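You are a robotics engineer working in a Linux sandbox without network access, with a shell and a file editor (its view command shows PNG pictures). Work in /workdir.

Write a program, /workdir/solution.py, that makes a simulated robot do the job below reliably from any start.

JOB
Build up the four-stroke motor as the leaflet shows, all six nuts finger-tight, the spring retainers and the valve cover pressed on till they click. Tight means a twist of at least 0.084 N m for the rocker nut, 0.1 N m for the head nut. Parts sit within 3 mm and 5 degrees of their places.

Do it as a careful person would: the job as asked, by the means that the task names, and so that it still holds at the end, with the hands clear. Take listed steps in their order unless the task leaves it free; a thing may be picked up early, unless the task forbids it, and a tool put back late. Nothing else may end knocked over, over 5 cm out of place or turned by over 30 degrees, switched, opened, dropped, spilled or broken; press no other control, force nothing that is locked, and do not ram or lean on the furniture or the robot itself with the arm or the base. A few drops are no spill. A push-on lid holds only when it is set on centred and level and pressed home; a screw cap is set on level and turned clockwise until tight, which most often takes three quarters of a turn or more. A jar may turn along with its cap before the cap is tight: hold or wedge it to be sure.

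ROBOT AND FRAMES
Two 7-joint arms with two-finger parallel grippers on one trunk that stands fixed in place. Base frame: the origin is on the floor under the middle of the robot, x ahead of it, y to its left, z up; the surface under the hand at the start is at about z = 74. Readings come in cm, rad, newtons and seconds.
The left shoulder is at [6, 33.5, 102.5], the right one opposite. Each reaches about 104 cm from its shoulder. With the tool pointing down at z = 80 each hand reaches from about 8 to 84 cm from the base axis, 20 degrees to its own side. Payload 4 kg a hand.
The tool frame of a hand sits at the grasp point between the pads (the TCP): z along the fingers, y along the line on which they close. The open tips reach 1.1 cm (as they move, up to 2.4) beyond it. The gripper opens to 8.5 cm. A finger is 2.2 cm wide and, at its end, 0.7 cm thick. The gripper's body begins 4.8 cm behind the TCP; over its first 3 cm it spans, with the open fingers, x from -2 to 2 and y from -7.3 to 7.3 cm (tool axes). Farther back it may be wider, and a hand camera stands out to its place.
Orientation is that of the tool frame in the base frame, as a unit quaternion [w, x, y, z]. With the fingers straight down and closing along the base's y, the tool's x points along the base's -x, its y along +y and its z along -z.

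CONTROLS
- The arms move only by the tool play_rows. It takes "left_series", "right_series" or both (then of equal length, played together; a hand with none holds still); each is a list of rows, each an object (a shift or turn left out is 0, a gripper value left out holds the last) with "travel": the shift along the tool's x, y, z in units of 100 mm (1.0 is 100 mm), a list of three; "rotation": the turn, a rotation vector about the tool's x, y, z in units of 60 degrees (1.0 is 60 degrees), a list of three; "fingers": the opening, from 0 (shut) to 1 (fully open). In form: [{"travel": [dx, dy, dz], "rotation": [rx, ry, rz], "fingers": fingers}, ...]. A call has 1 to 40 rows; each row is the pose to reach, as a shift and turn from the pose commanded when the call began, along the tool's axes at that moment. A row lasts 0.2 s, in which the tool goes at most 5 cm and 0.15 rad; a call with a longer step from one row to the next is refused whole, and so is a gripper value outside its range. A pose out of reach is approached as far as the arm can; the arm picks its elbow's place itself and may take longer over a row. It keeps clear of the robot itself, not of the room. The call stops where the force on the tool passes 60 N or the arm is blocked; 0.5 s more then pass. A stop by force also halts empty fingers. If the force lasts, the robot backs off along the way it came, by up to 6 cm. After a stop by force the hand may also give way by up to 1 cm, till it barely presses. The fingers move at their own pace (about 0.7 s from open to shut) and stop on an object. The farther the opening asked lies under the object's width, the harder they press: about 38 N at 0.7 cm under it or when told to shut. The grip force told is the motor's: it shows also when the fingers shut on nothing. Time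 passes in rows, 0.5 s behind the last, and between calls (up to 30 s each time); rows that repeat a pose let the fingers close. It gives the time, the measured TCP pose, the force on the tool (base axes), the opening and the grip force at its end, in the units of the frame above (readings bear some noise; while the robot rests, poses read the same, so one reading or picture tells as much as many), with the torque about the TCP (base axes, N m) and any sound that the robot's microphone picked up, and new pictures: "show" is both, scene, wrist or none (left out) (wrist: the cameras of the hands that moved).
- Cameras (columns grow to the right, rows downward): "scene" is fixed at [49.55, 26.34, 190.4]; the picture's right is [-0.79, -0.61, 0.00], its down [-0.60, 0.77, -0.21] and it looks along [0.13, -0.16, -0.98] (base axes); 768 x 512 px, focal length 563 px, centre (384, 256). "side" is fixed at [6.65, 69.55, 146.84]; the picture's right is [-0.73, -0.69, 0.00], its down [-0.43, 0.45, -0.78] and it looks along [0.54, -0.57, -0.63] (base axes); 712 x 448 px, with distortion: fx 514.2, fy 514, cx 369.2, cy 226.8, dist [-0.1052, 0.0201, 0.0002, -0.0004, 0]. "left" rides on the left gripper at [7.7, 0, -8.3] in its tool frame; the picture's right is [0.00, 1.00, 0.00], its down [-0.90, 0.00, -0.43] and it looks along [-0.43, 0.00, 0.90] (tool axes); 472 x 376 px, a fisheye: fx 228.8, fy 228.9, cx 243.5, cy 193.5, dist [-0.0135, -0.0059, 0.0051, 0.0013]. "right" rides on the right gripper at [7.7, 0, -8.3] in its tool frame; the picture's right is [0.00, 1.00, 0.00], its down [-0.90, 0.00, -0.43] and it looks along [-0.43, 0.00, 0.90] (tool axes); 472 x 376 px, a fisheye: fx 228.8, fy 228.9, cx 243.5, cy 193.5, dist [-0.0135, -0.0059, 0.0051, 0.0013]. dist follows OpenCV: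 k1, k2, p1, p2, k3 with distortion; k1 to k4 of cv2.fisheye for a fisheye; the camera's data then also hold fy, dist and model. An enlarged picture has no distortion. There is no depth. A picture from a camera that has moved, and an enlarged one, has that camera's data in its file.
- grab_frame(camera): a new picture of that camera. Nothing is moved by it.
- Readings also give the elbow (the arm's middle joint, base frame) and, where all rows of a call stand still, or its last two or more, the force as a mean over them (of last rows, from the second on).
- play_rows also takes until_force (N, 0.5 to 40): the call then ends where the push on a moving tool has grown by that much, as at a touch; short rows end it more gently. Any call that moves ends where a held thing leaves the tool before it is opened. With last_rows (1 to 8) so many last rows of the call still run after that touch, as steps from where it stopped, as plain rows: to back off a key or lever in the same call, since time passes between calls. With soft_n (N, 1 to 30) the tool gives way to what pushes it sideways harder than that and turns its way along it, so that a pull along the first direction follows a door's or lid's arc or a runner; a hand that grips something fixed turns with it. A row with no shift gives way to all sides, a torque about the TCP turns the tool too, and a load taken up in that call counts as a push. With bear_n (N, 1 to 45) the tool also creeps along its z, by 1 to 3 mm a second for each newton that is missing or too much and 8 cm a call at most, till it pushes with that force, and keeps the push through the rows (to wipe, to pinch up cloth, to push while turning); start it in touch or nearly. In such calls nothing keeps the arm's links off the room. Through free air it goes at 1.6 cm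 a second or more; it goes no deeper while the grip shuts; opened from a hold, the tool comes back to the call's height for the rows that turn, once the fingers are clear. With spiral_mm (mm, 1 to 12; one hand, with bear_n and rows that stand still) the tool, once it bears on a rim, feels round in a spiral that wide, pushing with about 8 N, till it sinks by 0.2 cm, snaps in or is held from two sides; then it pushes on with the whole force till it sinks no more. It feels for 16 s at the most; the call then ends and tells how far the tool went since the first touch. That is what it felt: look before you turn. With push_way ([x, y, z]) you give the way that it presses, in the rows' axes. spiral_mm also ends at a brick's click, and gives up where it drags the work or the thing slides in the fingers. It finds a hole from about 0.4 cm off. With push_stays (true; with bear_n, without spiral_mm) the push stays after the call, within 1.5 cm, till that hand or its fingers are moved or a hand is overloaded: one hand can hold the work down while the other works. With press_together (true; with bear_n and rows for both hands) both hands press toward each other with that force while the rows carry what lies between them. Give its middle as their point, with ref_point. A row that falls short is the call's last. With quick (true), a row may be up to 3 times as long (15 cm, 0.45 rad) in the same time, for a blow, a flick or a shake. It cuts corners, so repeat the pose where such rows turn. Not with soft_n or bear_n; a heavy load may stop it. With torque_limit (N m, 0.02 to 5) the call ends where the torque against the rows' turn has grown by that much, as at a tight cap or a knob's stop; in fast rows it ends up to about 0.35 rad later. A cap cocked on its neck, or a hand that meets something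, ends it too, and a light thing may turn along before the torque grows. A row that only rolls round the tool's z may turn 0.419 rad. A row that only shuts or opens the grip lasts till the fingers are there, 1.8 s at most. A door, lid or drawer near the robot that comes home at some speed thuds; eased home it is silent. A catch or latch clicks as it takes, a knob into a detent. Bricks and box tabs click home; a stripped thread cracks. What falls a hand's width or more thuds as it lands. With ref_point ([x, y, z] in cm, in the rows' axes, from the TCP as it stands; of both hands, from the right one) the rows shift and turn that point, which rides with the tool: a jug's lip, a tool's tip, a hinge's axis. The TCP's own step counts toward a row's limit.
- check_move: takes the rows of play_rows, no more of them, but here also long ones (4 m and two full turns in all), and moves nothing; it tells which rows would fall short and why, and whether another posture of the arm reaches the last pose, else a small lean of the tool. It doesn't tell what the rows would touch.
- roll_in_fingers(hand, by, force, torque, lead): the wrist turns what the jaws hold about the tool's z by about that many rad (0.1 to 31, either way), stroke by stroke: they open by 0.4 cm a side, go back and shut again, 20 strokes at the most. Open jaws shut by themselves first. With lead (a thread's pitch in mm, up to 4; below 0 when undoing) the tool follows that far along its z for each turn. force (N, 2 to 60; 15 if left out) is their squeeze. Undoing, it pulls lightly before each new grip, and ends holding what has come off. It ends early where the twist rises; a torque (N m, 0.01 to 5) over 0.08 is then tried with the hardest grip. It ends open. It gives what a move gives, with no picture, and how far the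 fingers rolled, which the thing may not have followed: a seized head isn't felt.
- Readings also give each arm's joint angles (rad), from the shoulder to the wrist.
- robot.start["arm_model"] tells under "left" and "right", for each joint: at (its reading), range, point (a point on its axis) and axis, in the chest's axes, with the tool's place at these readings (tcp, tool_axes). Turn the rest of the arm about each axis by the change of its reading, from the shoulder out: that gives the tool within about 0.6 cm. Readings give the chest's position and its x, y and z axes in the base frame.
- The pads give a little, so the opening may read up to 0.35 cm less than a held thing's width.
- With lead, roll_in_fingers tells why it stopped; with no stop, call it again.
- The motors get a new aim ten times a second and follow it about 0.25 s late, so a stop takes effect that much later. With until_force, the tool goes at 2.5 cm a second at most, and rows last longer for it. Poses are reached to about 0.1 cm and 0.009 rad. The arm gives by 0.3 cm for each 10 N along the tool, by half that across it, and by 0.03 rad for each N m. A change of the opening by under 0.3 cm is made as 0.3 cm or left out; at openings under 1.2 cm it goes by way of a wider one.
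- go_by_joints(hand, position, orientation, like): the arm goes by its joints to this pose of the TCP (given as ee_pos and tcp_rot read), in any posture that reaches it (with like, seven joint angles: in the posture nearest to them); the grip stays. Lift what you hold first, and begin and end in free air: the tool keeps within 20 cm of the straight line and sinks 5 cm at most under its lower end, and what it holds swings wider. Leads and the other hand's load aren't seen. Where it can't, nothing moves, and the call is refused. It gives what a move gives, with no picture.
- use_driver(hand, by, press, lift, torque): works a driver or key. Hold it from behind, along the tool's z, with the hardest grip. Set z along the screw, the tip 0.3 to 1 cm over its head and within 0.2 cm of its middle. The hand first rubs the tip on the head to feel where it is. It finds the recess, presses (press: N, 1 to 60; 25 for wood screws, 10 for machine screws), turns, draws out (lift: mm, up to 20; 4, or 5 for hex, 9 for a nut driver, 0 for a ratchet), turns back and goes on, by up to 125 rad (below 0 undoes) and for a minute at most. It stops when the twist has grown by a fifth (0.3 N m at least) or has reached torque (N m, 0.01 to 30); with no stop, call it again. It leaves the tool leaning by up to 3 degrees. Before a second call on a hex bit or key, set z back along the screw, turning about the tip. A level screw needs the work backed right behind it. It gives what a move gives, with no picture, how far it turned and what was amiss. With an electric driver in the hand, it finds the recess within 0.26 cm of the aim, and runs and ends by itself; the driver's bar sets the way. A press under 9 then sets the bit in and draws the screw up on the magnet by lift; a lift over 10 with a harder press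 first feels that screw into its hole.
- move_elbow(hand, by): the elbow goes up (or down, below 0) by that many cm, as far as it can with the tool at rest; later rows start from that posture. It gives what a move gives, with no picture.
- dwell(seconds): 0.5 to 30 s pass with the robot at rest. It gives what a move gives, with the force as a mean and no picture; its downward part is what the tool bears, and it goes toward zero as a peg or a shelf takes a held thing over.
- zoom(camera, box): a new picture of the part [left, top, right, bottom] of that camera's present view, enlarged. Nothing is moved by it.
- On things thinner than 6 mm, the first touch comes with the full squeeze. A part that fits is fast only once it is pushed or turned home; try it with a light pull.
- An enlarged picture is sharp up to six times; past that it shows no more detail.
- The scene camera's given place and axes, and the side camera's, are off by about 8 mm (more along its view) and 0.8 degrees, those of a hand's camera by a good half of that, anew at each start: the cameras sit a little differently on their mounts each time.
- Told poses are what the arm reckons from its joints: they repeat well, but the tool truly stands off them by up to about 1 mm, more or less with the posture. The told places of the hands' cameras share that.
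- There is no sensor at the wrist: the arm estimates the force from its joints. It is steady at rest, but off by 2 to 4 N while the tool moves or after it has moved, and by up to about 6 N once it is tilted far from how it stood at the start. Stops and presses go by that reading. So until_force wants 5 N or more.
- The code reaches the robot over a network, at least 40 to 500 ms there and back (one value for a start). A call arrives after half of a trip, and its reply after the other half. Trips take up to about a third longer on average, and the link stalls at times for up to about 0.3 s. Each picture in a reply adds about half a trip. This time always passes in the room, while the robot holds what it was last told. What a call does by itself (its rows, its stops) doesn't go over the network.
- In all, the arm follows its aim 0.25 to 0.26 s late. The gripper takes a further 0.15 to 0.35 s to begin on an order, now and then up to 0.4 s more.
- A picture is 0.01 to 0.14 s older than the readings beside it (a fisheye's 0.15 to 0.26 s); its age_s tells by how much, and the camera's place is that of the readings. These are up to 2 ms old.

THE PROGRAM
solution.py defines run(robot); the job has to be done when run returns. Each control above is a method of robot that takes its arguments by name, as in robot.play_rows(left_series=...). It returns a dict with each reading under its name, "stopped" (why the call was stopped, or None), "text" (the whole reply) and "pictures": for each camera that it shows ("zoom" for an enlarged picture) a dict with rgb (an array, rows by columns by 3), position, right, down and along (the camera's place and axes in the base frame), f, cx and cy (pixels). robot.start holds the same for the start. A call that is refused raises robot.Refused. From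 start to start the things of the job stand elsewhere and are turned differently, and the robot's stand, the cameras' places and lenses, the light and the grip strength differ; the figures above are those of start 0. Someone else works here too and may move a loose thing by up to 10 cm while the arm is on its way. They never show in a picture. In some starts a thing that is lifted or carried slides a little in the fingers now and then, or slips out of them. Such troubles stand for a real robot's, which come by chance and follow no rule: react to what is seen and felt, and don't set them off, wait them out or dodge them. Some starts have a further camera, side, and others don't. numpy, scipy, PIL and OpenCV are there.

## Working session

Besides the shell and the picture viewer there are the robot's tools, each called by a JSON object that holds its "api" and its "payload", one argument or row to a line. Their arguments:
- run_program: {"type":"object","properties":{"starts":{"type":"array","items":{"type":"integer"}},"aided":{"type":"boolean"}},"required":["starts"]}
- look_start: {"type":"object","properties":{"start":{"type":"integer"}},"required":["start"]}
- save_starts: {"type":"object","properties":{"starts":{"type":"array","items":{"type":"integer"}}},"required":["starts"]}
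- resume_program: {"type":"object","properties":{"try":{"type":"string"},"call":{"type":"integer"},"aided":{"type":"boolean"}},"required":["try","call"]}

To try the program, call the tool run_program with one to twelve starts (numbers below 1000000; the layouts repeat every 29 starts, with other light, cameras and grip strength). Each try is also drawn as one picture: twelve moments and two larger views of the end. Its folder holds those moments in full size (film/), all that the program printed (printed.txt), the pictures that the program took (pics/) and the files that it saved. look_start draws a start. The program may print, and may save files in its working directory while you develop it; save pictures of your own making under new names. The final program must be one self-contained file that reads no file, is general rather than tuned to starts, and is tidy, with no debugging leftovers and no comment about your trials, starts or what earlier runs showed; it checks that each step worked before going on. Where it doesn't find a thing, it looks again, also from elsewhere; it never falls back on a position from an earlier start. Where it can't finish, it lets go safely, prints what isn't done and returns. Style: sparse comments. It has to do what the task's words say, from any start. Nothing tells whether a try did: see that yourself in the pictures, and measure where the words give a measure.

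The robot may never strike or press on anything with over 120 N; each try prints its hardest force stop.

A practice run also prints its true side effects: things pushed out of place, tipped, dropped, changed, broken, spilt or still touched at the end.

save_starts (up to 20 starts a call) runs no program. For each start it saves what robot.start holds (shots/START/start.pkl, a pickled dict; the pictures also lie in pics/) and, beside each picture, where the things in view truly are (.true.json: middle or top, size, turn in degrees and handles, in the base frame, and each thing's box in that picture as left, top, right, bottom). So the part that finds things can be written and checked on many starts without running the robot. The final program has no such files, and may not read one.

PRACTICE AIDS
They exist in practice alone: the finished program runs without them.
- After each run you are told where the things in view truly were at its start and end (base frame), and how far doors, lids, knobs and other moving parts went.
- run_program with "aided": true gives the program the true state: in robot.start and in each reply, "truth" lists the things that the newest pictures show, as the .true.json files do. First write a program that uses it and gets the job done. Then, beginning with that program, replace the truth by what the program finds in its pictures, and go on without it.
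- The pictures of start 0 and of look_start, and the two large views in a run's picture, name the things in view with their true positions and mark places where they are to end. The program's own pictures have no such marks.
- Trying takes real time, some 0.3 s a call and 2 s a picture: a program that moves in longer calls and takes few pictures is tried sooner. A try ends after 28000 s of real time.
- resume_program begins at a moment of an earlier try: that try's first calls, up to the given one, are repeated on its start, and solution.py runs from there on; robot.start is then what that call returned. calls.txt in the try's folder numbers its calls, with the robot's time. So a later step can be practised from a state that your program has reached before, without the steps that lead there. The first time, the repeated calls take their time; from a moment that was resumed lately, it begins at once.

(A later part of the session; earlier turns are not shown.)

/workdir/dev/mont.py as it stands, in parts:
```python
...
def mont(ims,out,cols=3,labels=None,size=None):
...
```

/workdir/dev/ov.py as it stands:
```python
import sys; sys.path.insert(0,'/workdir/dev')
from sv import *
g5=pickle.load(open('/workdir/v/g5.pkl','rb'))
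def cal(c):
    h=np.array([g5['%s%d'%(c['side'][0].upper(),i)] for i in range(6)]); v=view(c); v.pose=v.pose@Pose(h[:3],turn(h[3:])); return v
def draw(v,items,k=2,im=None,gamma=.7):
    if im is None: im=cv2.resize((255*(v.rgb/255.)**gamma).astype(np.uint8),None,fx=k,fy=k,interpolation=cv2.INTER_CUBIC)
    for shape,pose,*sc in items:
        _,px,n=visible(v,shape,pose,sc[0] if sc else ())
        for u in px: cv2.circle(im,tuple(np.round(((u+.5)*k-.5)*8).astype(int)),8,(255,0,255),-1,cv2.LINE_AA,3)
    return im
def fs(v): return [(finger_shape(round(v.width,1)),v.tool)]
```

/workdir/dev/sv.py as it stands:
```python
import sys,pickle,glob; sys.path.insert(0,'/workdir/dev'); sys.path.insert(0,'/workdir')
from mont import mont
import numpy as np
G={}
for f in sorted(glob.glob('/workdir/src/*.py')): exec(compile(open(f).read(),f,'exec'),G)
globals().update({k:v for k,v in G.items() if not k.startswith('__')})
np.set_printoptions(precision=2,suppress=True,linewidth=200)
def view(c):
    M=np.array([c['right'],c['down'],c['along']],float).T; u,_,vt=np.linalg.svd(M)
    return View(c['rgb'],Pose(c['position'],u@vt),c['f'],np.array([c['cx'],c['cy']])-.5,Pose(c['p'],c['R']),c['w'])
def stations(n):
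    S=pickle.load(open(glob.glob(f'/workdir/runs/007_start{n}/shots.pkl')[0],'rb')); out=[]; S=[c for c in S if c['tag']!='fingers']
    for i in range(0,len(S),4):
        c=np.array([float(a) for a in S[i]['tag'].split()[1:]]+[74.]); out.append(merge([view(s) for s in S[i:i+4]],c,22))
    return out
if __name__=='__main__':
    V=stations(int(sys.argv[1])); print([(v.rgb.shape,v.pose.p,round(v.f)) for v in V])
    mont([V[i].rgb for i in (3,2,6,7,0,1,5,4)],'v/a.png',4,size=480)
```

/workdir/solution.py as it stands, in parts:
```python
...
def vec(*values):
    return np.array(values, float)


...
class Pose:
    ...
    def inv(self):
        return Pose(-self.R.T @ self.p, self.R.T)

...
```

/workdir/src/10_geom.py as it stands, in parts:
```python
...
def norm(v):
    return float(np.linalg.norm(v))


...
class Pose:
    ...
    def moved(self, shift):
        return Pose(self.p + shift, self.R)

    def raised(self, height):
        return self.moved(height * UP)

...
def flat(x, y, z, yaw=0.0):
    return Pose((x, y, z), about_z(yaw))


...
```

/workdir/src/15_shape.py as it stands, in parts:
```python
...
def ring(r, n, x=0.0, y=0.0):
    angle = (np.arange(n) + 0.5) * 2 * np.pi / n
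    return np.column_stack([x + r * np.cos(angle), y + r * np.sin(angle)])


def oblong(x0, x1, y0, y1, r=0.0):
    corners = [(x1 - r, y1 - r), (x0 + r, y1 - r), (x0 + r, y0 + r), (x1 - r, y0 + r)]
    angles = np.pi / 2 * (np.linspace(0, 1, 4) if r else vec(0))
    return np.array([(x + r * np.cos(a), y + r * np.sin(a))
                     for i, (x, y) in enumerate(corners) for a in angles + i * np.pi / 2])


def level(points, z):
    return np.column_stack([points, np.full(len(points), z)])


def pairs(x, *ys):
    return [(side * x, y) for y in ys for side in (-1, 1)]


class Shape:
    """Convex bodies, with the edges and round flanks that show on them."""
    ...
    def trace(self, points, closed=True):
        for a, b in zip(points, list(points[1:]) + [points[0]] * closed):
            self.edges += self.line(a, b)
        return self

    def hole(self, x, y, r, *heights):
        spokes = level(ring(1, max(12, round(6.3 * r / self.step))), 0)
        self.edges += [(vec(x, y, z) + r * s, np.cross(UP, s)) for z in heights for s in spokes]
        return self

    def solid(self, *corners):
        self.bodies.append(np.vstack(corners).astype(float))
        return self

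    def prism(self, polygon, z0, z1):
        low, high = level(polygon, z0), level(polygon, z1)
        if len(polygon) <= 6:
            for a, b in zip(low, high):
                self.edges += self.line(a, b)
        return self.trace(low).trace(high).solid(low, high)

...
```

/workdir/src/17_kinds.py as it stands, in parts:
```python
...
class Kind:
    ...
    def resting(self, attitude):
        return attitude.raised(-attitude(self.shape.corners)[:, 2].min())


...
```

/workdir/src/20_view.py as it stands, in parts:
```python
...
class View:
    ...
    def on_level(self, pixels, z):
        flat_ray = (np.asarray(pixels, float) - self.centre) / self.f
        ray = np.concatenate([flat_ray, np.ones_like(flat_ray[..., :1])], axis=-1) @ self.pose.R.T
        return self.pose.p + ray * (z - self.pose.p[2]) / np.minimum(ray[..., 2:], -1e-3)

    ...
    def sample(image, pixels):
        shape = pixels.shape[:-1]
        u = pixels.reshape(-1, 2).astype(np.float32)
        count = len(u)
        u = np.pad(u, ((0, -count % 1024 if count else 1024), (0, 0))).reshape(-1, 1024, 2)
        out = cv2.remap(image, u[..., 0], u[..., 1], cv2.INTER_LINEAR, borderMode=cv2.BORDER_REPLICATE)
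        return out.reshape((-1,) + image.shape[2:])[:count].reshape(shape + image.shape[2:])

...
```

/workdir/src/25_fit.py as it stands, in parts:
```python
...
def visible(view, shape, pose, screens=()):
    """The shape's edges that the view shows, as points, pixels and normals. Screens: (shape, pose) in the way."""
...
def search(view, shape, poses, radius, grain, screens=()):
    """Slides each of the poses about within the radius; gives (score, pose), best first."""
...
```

View /workdir/v/a.png

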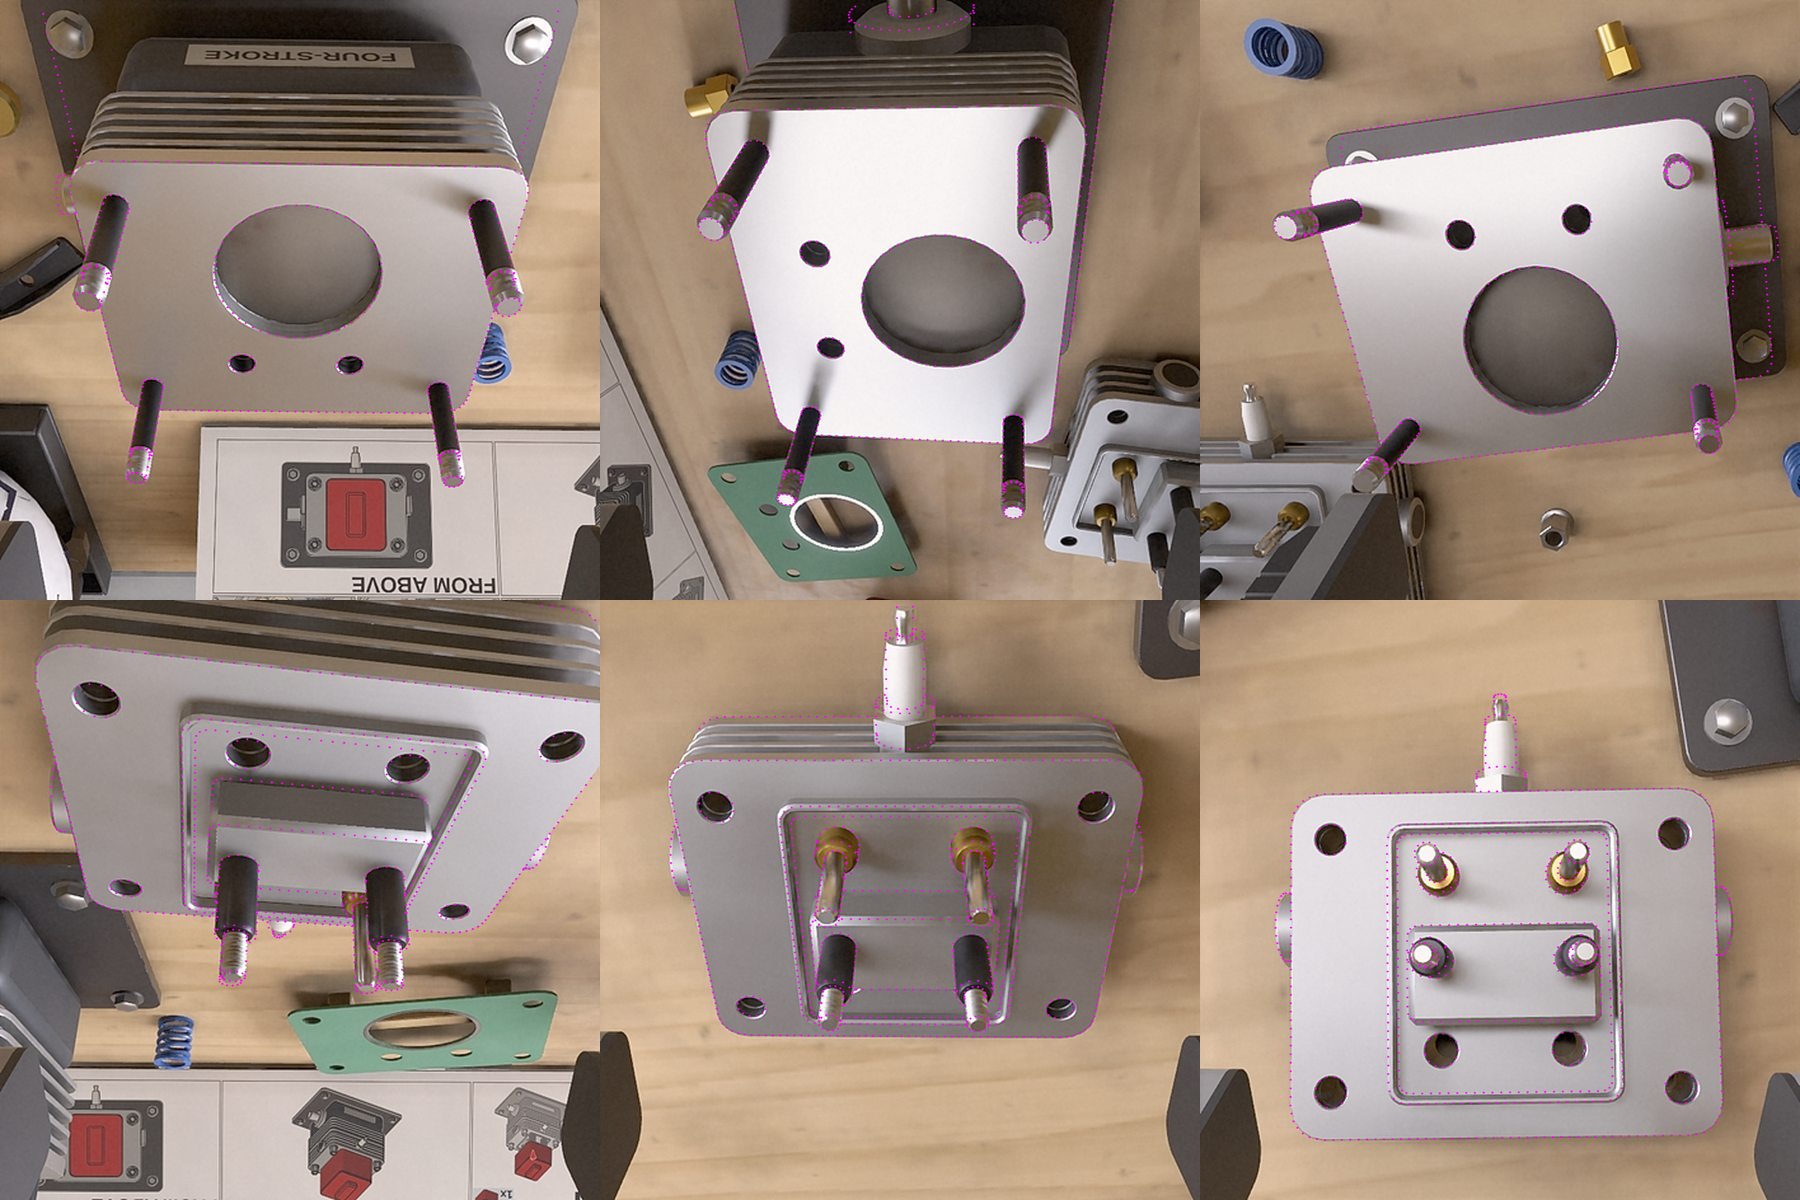

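```bash
cd /workdir; cat > dev/t2.py <<'E'
from ov import *
S=pickle.load(open('runs/006_start0/shots.pkl','rb')); o=[]
def strength(v,shape,P,sc):
    _,px,n=visible(v,shape,P,sc)
    if len(px)==0: return 0,0
    d=np.linalg.norm(v.sample(v.smooth,px+n)-v.sample(v.smooth,px-n),axis=1); return np.sqrt(d).sum(),len(px)
def tune(name,make,g,Vs,screens=lambda P:[],span=.3,rounds=2):
    for r in range(rounds):
        for k in g:
            xs=g[k]+np.linspace(-span,span,21)/(1+2*r); sc=[]
            for x in xs:
                sh=make(**{**g,k:x}); a=np.sum([strength(v,sh,P,fs(v)+screens(P)) for v,P in Vs],axis=0); sc.append(a[0]/max(a[1],1))
            g[k]=round(float(xs[np.argmax(sc)]),3)
    print(name,g,round(max(sc),2)); return make(**g)
def poses(shape,P,idx,slack=(.3,.3,.05,.002,.002,.1),each=True,reach=.4):
    V=[cal(S[i]) for i in idx]; Q=fit([(v,shape,fs(v)) for v in V],P,np.array(slack),reach=reach); print(Q.p,np.degrees(Q.yaw))
    return [(v,fit([(v,shape,fs(v))],Q,np.array((.1,.1,.05,.005,.005,.01)),reach=.1) if each else Q) for v in V]
if __name__=='__main__':
    Vs=poses(BLOCK.shape,flat(62,6.95,74,np.radians(-89.7)),range(8)); top=Shape(1).solid(*(level(oblong(-6.4,6.4,-5.2,5.2,.9),z) for z in (5.5,9.2))); sc=lambda P:[(top,P)]
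    tune('base',lambda x,y,h,r:Shape(.2).trace(level(oblong(-x,x,-y,y,r),h)).solid(*(level(oblong(-x,x,-y,y,r),z) for z in (0,h))),dict(x=9.3,y=6.6,h=.7,r=.8),Vs,sc,.4)
    tune('bolt',lambda x,y,r,h:(lambda s:[s.peg(a,b,r,.8,h) for a,b in pairs(x,y,-y)][0])(Shape(.1)),dict(x=7.9,y=5.2,r=.8,h=1.0),Vs,sc,.4)
    tune('shaft',lambda x,z,r,y:Shape(.1).add(Shape(.1).peg(0,y,r,7,x),ALONG_X.raised(z)),dict(x=8.9,z=3,r=.7,y=0),Vs,sc,.6)
    tune('fly',lambda x,z,r:Shape(.1).add(Shape(.1).peg(0,0,r,6,x),ALONG_X.raised(z)),dict(x=6.7,z=3,r=1.9),Vs,sc,.5)
    tune('top',lambda x,y,r:Shape(.1).trace(level(oblong(-x,x,-y,y,r),9.2)).solid(*(level(oblong(-x,x,-y,y,r),z) for z in (0,9.2))),dict(x=6.4,y=5.2,r=.9),Vs,span=.15)
    Vs=poses(HEAD.shape,flat(51.6,23.4,74,np.radians(83))@Pose((0,1.7,0)),range(8,15))
    def rim(x,y,h,r): return Shape(.1).trace(level(oblong(-x,x,-y,y,r),h)).solid(*(level(oblong(-x,x,-y,y,r),z) for z in (0,h)))
    tune('headtop',rim,dict(x=6.4,y=5.2,h=3,r=.9),Vs,span=.12)
    tune('rim out',rim,dict(x=3.5,y=4.1,h=3.5,r=.5),Vs,span=.12); tune('rim in',rim,dict(x=3.25,y=3.85,h=3.5,r=.3),Vs,span=.1)
    tune('ped',lambda x,y0,y1,h:Shape(.1).prism(oblong(-x,x,y0,y1),3,h),dict(x=2.7,y0=-1,y1=1.7,h=4.4),Vs,span=.15)
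    def pegs(pts): return lambda r,z0,z1:(lambda s:[s.peg(a,b,r,z0,z1) for a,b in pts][0])(Shape(.05))
    tune('sleeve',pegs(ROCKER_STUDS),dict(r=.5,z0=4.4,z1=6.4),Vs,span=.12); tune('thread',pegs(ROCKER_STUDS),dict(r=.28,z0=6.4,z1=7.5),Vs,span=.1)
    tune('stem',pegs(VALVES),dict(r=.3,z0=3.8,z1=6.45),Vs,span=.12); tune('guide',pegs(VALVES),dict(r=.6,z0=3,z1=3.8),Vs,span=.12)
    tune('plug',lambda r,a,b,z:Shape(.1).add(Shape(.1).peg(0,0,r,a,b),ALONG_Y.raised(z)),dict(r=.5,a=-8,b=-6.2,z=1.5),Vs,span=.25)
    tune('port',lambda r,a,y,z:Shape(.1).add(Shape(.1).peg(0,0,r,6.4,a).peg(0,0,r,-a,-6.4),ALONG_X.moved(vec(0,y,z))),dict(r=1.1,a=7,y=-1.3,z=1.5),Vs,lambda P:[(rim(6.4,5.2,3,.9),P)],span=.4)
E
python dev/t2.py
```

```text
[61.99  6.95 74.02] -89.95036082175415
base {'x': 9.487, 'y': 6.6, 'h': 0.673, 'r': 0.773} 5.91Traceback (most recent call last):
  File "/workdir/dev/t2.py", line 21, in <module>
    tune('bolt',lambda x,y,r,h:(lambda s:[s.peg(a,b,r,.8,h) for a,b in pairs(x,y,-y)][0])(Shape(.1)),dict(x=7.9,y=5.2,r=.8,h=1.0),Vs,sc,.4)
    ~~~~^^^^^^^^^^^^^^^^^^^^^^^^^^^^^^^^^^^^^^^^^^^^^^^^^^^^^^^^^^^^^^^^^^^^^^^^^^^^^^^^^^^^^^^^^^^^^^^^^^^^^^^^^^^^^^^^^^^^^^^^^^^^^^^^^^^
  File "/workdir/dev/t2.py", line 12, in tune
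    sh=make(**{**g,k:x}); a=np.sum([strength(v,sh,P,fs(v)+screens(P)) for v,P in Vs],axis=0); sc.append(a[0]/max(a[1],1))
                                    ~~~~~~~~^^^^^^^^^^^^^^^^^^^^^^^^^
  File "/workdir/dev/t2.py", line 4, in strength
    _,px,n=visible(v,shape,P,sc)
           ~~~~~~~^^^^^^^^^^^^^^
  File "/workdir/src/25_fit.py", line 5, in visible
    points, tangents = shape.outline(pose.inv()(view.pose.p))
                       ~~~~~~~~~~~~~^^^^^^^^^^^^^^^^^^^^^^^^^
  File "/workdir/src/15_shape.py", line 106, in outline
    edges = edges[~self.hides(edges[:, 0], eye)]
                   ~~~~~~~~~~^^^^^^^^^^^^^^^^^^
  File "/workdir/src/15_shape.py", line 87, in hides
    planes, first = self.planes
                    ^^^^^^^^^^^
    val = self.func(instance)
  File "/workdir/src/15_shape.py", line 79, in planes
    faces = [np.unique(ConvexHull(body).equations.round(4) + 0.0, axis=0) for body in self.bodies]
                       ~~~~~~~~~~^^^^^^
  File "scipy/spatial/_qhull.pyx", line 2492, in scipy.spatial._qhull.ConvexHull.__init__
  File "scipy/spatial/_qhull.pyx", line 356, in scipy.spatial._qhull._Qhull.__init__
scipy.spatial._qhull.QhullError: QH6154 Qhull precision error: Initial simplex is flat (facet 1 is coplanar with the interior point)

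While executing:  | qhull i Qt
Options selected for Qhull 2020.2.r 2020/08/31:
  run-id 1819511774  incidence  Qtriangulate  _pre-merge  _zero-centrum
  _max-width 1.5  Error-roundoff 1.2e-14  _one-merge 8.4e-14
  _near-inside 4.2e-13  Visible-distance 2.4e-14  U-max-coplanar 2.4e-14
  Width-outside 4.8e-14  _wide-facet 1.4e-13  _maxoutside 9.6e-14

The input to qhull appears to be less than 3 dimensional, or a
computation has overflowed.

Qhull could not construct a clearly convex simplex from points:
- p3(v4):  -7.8   5.8   0.8
- p11(v3):    -8   4.3   0.8
- p0(v2):  -7.2   5.2   0.8
- p7(v1):  -8.6   5.2   0.8

The center point is coplanar with a facet, or a vertex is coplanar
with a neighboring facet.  The maximum round off error for
computing distances is 1.2e-14.  The center point, facets and distances
to the center point are as follows:

center point     -7.9    5.114      0.8

facet p11 p0 p7 distance=    0
facet p3 p0 p7 distance=    0
facet p3 p11 p7 distance=    0
facet p3 p11 p0 distance=    0

These points either have a maximum or minimum x-coordinate, or
they maximize the determinant for k coordinates.  Trial points
are first selected from points that maximize a coordinate.

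The min and max coordinates for each dimension are:
  0:    -8.645  -2.225e-308  difference= 8.645
  1:     4.295     5.785  difference= 1.491
  2:       0.8       0.8  difference=    0

If the input should be full dimensional, you have several options that
may determine an initial simplex:
  - use 'QJ'  to joggle the input and make it full dimensional
  - use 'QbB' to scale the points to the unit cube
  - use 'QR0' to randomly rotate the input for different maximum points
  - use 'Qs'  to search all points for the initial simplex
  - use 'En'  to specify a maximum roundoff error less than 1.2e-14.
  - trace execution with 'T3' to see the determinant for each point.

If the input is lower dimensional:
  - use 'QJ' to joggle the input and make it full dimensional
  - use 'Qbk:0Bk:0' to delete coordinate k from the input.  You should
    pick the coordinate with the least range.  The hull will have the
    correct topology.
  - determine the flat containing the points, rotate the points
    into a coordinate plane, and delete the other coordinates.
  - add one or more points to make the input full dimensional.
```

```bash
cd /workdir; cat > dev/t3.py <<'E'
from t2 import *
def show(shape,Vs,idx):
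    for i in idx: v,P=Vs[i]; o.append(draw(v,[(shape,P,fs(v))]))
def found(kind,v,c,att=Pose(),rad=1.5,grain=.1):
    per=kind.period if att.R[2,2]>.9 else 2*np.pi
    H=[flat(*c,74,a)@kind.resting(att) for a in (np.arange(0,per,grain*1.5/kind.shape.radius) if per else [0])]
    r=search(v,kind.shape,H,rad,grain,fs(v)); print(kind.name,r[0][0],r[0][1].p); return r[0][1]
sl=(.3,.3,.05,.002,.002,.1)
Vs=poses(GASKET.shape,flat(69.7,30,75.6,np.radians(-77)),range(15,18)); show(GASKET.shape,Vs,[0])
P=found(COVER,cal(S[18]),cal(S[18]).on_level(cal(S[18]).centre,78)[:2],rad=3,grain=.15); Vs=poses(COVER.shape,P,range(18,22)); show(COVER.shape,Vs,[1,2])
Vs=poses(PLATE.shape,flat(55.1,46.3,74,np.radians(-82))@Pose((0,-1.25,0)),range(22,26)); show(PLATE.shape,Vs,[1])
P=found(HEAD_NUT,cal(S[26]),(48.4,9.9),grain=.05); Vs=poses(HEAD_NUT.shape,P,range(26,29),reach=.15); show(HEAD_NUT.shape,Vs,[2])
P=found(SPRING,cal(S[33]),(50.5,-3),grain=.05); Vs=poses(SPRING.shape,P,range(33,38),reach=.15); show(SPRING.shape,Vs,[2])
P=found(RETAINER,cal(S[38]),(59.9,-4.7),grain=.05); Vs=poses(RETAINER.shape,P,range(38,43),reach=.15); show(RETAINER.shape,Vs,[2])
P=found(ROCKER_NUT,cal(S[43]),cal(S[43]).on_level(cal(S[43]).centre,74.6)[:2],ALONG_X@Pose((0,0,-.95)),grain=.05); Vs=poses(ROCKER_NUT.shape,P,range(43,48),reach=.15); show(ROCKER_NUT.shape,Vs,[0])
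P=found(ROCKER,cal(S[48]),(68.3,-5.7),grain=.08); Vs=poses(ROCKER.shape,P,range(48,51),reach=.15); show(ROCKER.shape,Vs,[0,2])
P=found(HOLDER,cal(S[53]),(72.2,-15),grain=.15); Vs=poses(HOLDER.shape,P,range(51,54),each=False)
def hs(x,y,h,a,b,c,d,r):
    s=Shape(.2).prism(oblong(-x,x,-y,y),0,h).hole(-d,0,r,h).hole(d,0,r,h); return Shape(.2).add(s,flat(a,b,0,c/4))
sh=tune('holder',hs,dict(h=4,x=4.2,y=1.6,a=0,b=0,c=0,d=2.5,r=.42),Vs,span=.6,rounds=4); show(sh,Vs,[1,2])
mont(o,'v/a.png',4,size=450)
E
python dev/t3.py
```

```text
[69.65 29.98 75.59] -77.30984049330326
cover 0.2053040601125134 [69.89 49.42 74.  ]
[70.07 49.49 74.02] 167.8569756047525
[53.9  46.15 74.02] -81.68721151375337
head nut 0.33959679727879294 [48.56  9.86 74.  ]
[48.52  9.87 74.  ] 32.1432900346461
spring 0.49228098516638047 [50.5 -3.  74. ]
[50.44 -3.02 73.99] 5.584051906812104e-06Traceback (most recent call last):
  File "/workdir/dev/t3.py", line 14, in <module>
    P=found(RETAINER,cal(S[38]),(59.9,-4.7),grain=.05); Vs=poses(RETAINER.shape,P,range(38,43),reach=.15); show(RETAINER.shape,Vs,[2])
  File "/workdir/dev/t3.py", line 7, in found
    r=search(v,kind.shape,H,rad,grain,fs(v)); print(kind.name,r[0][0],r[0][1].p); return r[0][1]
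                                                              ~^^^
IndexError: list index out of range
```

```bash
cd /workdir; sed -i "s/s.peg(a,b,r,.8,h)/s.peg(a,b,r,.55,h)/; s/dict(x=7.9,y=5.2,r=.8,h=1.0),Vs,sc,.4/dict(x=8.1,y=5.2,r=.8,h=.9),Vs,sc,.3/" dev/t2.py; python dev/t2.py 2>&1 | tail -16 | cut -c1-150; sed -i "s/P=found(RETAINER,cal(S\[38\]),(59.9,-4.7)/P=found(RETAINER,cal(S[38]),cal(S[38]).on_level(cal(S[38]).centre,74.4)[:2]/; s/P=found(ROCKER,cal(S\[48\]),(68.3,-5.7)/P=found(ROCKER,cal(S[48]),cal(S[48]).on_level(cal(S[48]).centre,74.4)[:2]/" dev/t3.py; python dev/t3.py 2>&1 | tail -12 | cut -c1-150
```

```text
base {'x': 9.487, 'y': 6.6, 'h': 0.673, 'r': 0.773} 5.91
bolt {'x': 8.02, 'y': 4.99, 'r': 0.8, 'h': 0.75} 8.15
shaft {'x': 8.72, 'z': 2.98, 'r': 0.7, 'y': -0.04} 5.69
fly {'x': 6.683, 'z': 2.9, 'r': 1.9} 5.68
top {'x': 6.405, 'y': 5.18, 'r': 0.98} 7.69
[49.86 23.58 74.02] 83.19468038252457
headtop {'x': 6.408, 'y': 5.196, 'h': 2.988, 'r': 0.992} 5.9
rim out {'x': 3.34, 'y': 3.992, 'h': 3.44, 'r': 0.48} 6.95
rim in {'x': 3.303, 'y': 3.977, 'h': 3.48, 'r': 0.287} 7.1
ped {'x': 2.515, 'y0': -0.995, 'y1': 1.615, 'h': 4.415} 5.43
sleeve {'r': 0.496, 'z0': 4.412, 'z1': 6.34} 8.18
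thread {'r': 0.297, 'z0': 6.47, 'z1': 7.37} 6.61
stem {'r': 0.296, 'z0': 3.788, 'z1': 6.346} 6.48
guide {'r': 0.6, 'z0': 3.04, 'z1': 3.668} 6.88
plug {'r': 0.525, 'a': -7.792, 'b': -6.308, 'z': 1.5} 4.65
port {'r': 0.993, 'a': 7.027, 'y': -1.34, 'z': 1.46} 4.43
[48.52  9.87 74.  ] 32.1432900346461
spring 0.49228098516638047 [50.5 -3.  74. ]
[50.44 -3.02 73.99] 5.584051906812104e-06
retainer 0.2710118838315216 [ 43.51 -25.56  74.  ]
[ 43.51 -25.61  74.02] -4.752431990384187e-06
rocker nut 0.3065728370732308 [ 39.31 -11.36  74.65]
[ 39.28 -11.36  74.67] -94.63542985953903
rocker 0.3092164640093768 [68.19 -5.67 74.  ]
[68.24 -5.7  74.01] 33.37205847129648
rod holder 0.3289475295872967 [ 71.85 -15.28  74.  ]
[ 72.01 -15.32  73.94] 97.5958327672807
holder {'h': 3.611, 'x': 4.183, 'y': 1.632, 'a': 0.009, 'b': -0.072, 'c': -0.024, 'd': 2.131, 'r': 0.315} 3.7
```

View /workdir/v/a.png

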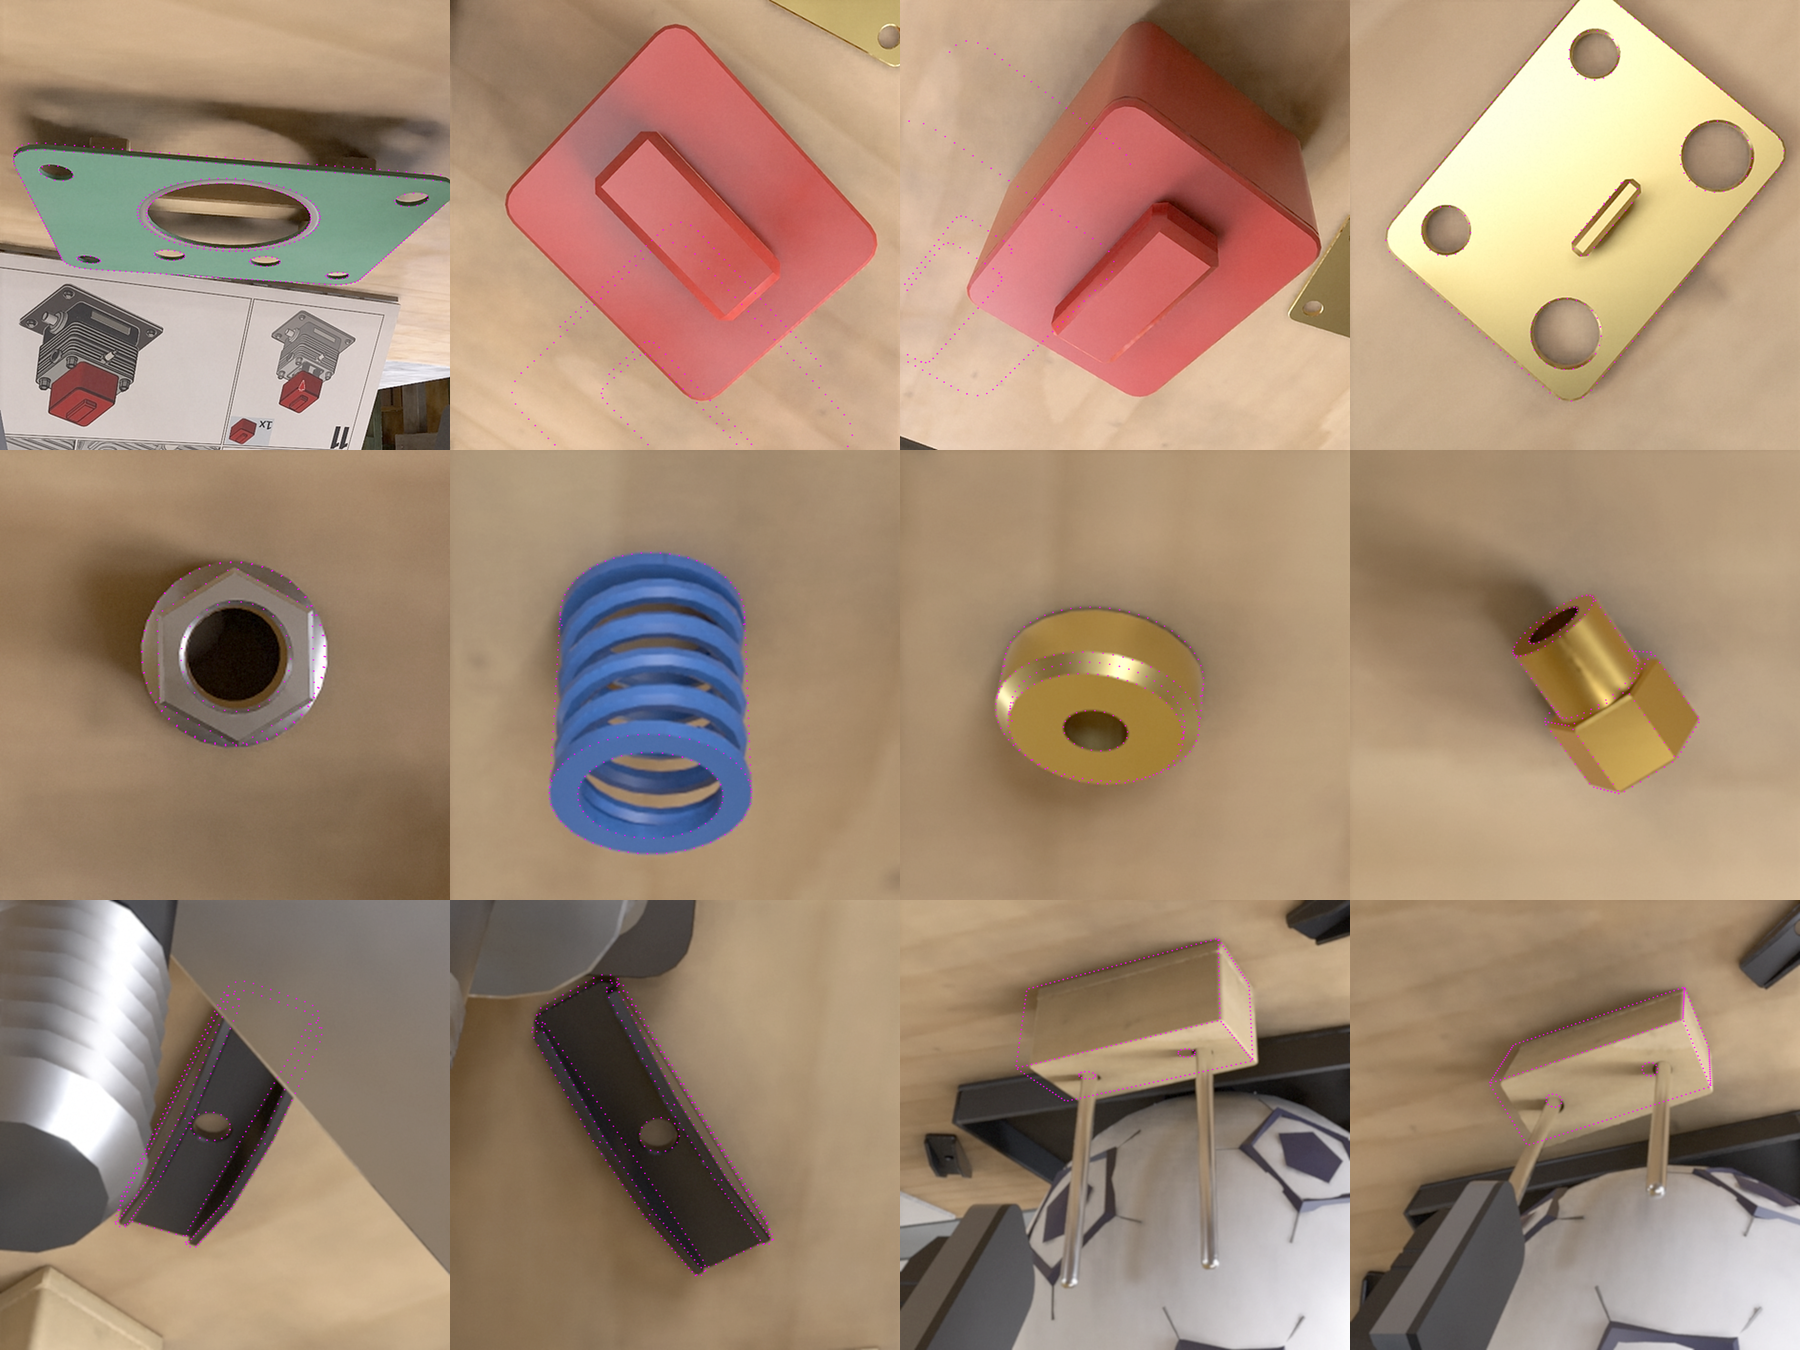

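```bash
cd /workdir; cat > dev/t3.py <<'E'
from t2 import *
def show(shape,Vs,idx):
    for i in idx: v,P=Vs[i]; o.append(draw(v,[(shape,P,fs(v))]))
def found(kind,v,c,att=Pose(),rad=1.5,grain=.1):
    per=kind.period if att.R[2,2]>.9 else 2*np.pi
    H=[flat(*c,74,a)@kind.resting(att) for a in (np.arange(0,per,grain*1.5/kind.shape.radius) if per else [0])]
    r=search(v,kind.shape,H,rad,grain,fs(v)); return r[0][1]
def mid(i,z): v=cal(S[i]); return v.on_level(v.centre,z)[:2]
P=found(COVER,cal(S[19]),mid(19,80),rad=3,grain=.15); Vs=poses(COVER.shape,P,range(18,22))
def cov(x,y,h,r): return Shape(.2).prism(oblong(-x,x,-y,y,r),0,h)
g=dict(x=3.8,y=4.4,h=6.05,r=.8); tune('cover',cov,g,Vs,span=.15)
sh=tune('handle',lambda x,y,h,c:cov(**g).prism(oblong(-x,x,-y,y),g['h'],h-c).prism(oblong(c-x,x-c,c-y,y-c),h-.06,h),dict(x=1,y=2.5,h=7.45,c=.3),Vs,span=.15); show(sh,Vs,[2])
P=found(ROCKER,cal(S[50]),mid(50,74.4),grain=.08); Vs=poses(ROCKER.shape,P,range(49,51),reach=.15,each=False)
def rk(x,y,t,w,a,b,yw,ym,r,dx,dy):
    s=Shape(.1).prism(oblong(-x,x,-y,y),0,t).hole(0,0,r,0,t); side=[(0,-yw),(-a,-yw),(-b,-ym),(-b,ym),(-a,yw),(0,yw)]
    return Shape(.1).add(s.add(Shape(.1).prism(side,x-w,x).prism(side,-x,w-x),ALONG_X),Pose((dx,dy,0)))
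sh=tune('rocker',rk,dict(dx=0,dy=0,x=.85,y=3.2,t=.25,w=.2,a=.6,b=1.2,yw=3.1,ym=.9,r=.37),Vs,span=.15,rounds=3); show(sh,Vs,[0,1])
P=found(HOLDER,cal(S[53]),(72.2,-15),grain=.15); Vs=poses(HOLDER.shape,P,range(51,54),each=False)
def hs(x0,x1,y0,y1,h,c): return Shape(.2).add(Shape(.2).prism(oblong(x0,x1,y0,y1),0,h),flat(0,0,0,c/4))
sh=tune('holder',hs,dict(h=3.6,x0=-4.2,x1=3.7,y0=-1.6,y1=1.4,c=0),Vs,span=.3,rounds=3); show(sh,Vs,[0,1,2]); print(Vs[0][1].inv()([[71.9,-12.5,80.1],[72.5,-17.4,80.1]]))
P=found(RETAINER,cal(S[38]),mid(38,74.4),grain=.05); Vs=poses(RETAINER.shape,P,range(38,43),reach=.15)
tune('ret',lambda r,h,r2,h2,b:Shape(.05).peg(0,0,r,0,h).hole(0,0,r2,h2).hole(0,0,b,h2),dict(r=1.05,h=.6,r2=.9,h2=.75,b=.33),Vs,span=.06)
P=found(HEAD_NUT,cal(S[26]),(48.4,9.9),grain=.05); Vs=poses(HEAD_NUT.shape,P,range(26,29),reach=.15)
tune('nut',lambda r,h,r2,h2,b:Shape(.05).peg(0,0,r,0,h).prism(ring(r2,6),h,h2).hole(0,0,b,h2),dict(r=.85,h=.15,r2=.75,h2=1.6,b=.44),Vs,span=.06)
P=found(ROCKER_NUT,cal(S[43]),mid(43,74.6),ALONG_X@Pose((0,0,-.95)),grain=.05); Vs=poses(ROCKER_NUT.shape,P,range(43,48),reach=.15); print(P.R)
tune('rnut',lambda r,h0,h,r2,h2,b:Shape(.05).peg(0,0,r,h0,h).prism(ring(r2,6),h,h2).hole(0,0,b,h0,h2),dict(r=.55,h0=0,h=.9,r2=.75,h2=1.9,b=.33),Vs,span=.06)
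mont(o,'v/a.png',3,size=400)
E
python dev/t3.py 2>&1 | tail -22 | cut -c1-190
```

```text
[65.08 46.91 74.05] 168.94913274189022
cover {'x': 3.8, 'y': 4.215, 'h': 6.05, 'r': 0.95} 3.16
handle {'x': 1.11, 'y': 2.35, 'h': 7.405, 'c': 0.29} 2.92
[68.24 -5.7  74.02] 33.38456695859273
rocker {'dx': -0.008, 'dy': -0.008, 'x': 0.838, 'y': 3.173, 't': 0.237, 'w': 0.196, 'a': 0.593, 'b': 1.234, 'yw': 2.99, 'ym': 0.985, 'r': 0.327} 4.7
[ 72.01 -15.32  73.94] 97.5958327672807
holder {'h': 3.64, 'x0': -3.74, 'x1': 4.16, 'y0': -1.994, 'y1': 1.614, 'c': -0.04} 4.93
[[ 2.81 -0.26  6.16]
 [-2.12 -0.21  6.16]]
[ 43.51 -25.61  74.02] -4.752431990384187e-06
ret {'r': 1.05, 'h': 0.6, 'r2': 0.896, 'h2': 0.752, 'b': 0.33} 5.0
[48.52  9.87 74.  ] 32.1432900346461
nut {'r': 0.86, 'h': 0.164, 'r2': 0.758, 'h2': 1.582, 'b': 0.436} 5.08
[ 39.28 -11.36  74.67] -94.63542985953903
[[ 0.   -0.58  0.81]
 [ 0.    0.81  0.58]
 [-1.    0.    0.  ]]
rnut {'r': 0.556, 'h0': 0.004, 'h': 0.98, 'r2': 0.75, 'h2': 1.886, 'b': 0.324} 5.09
```

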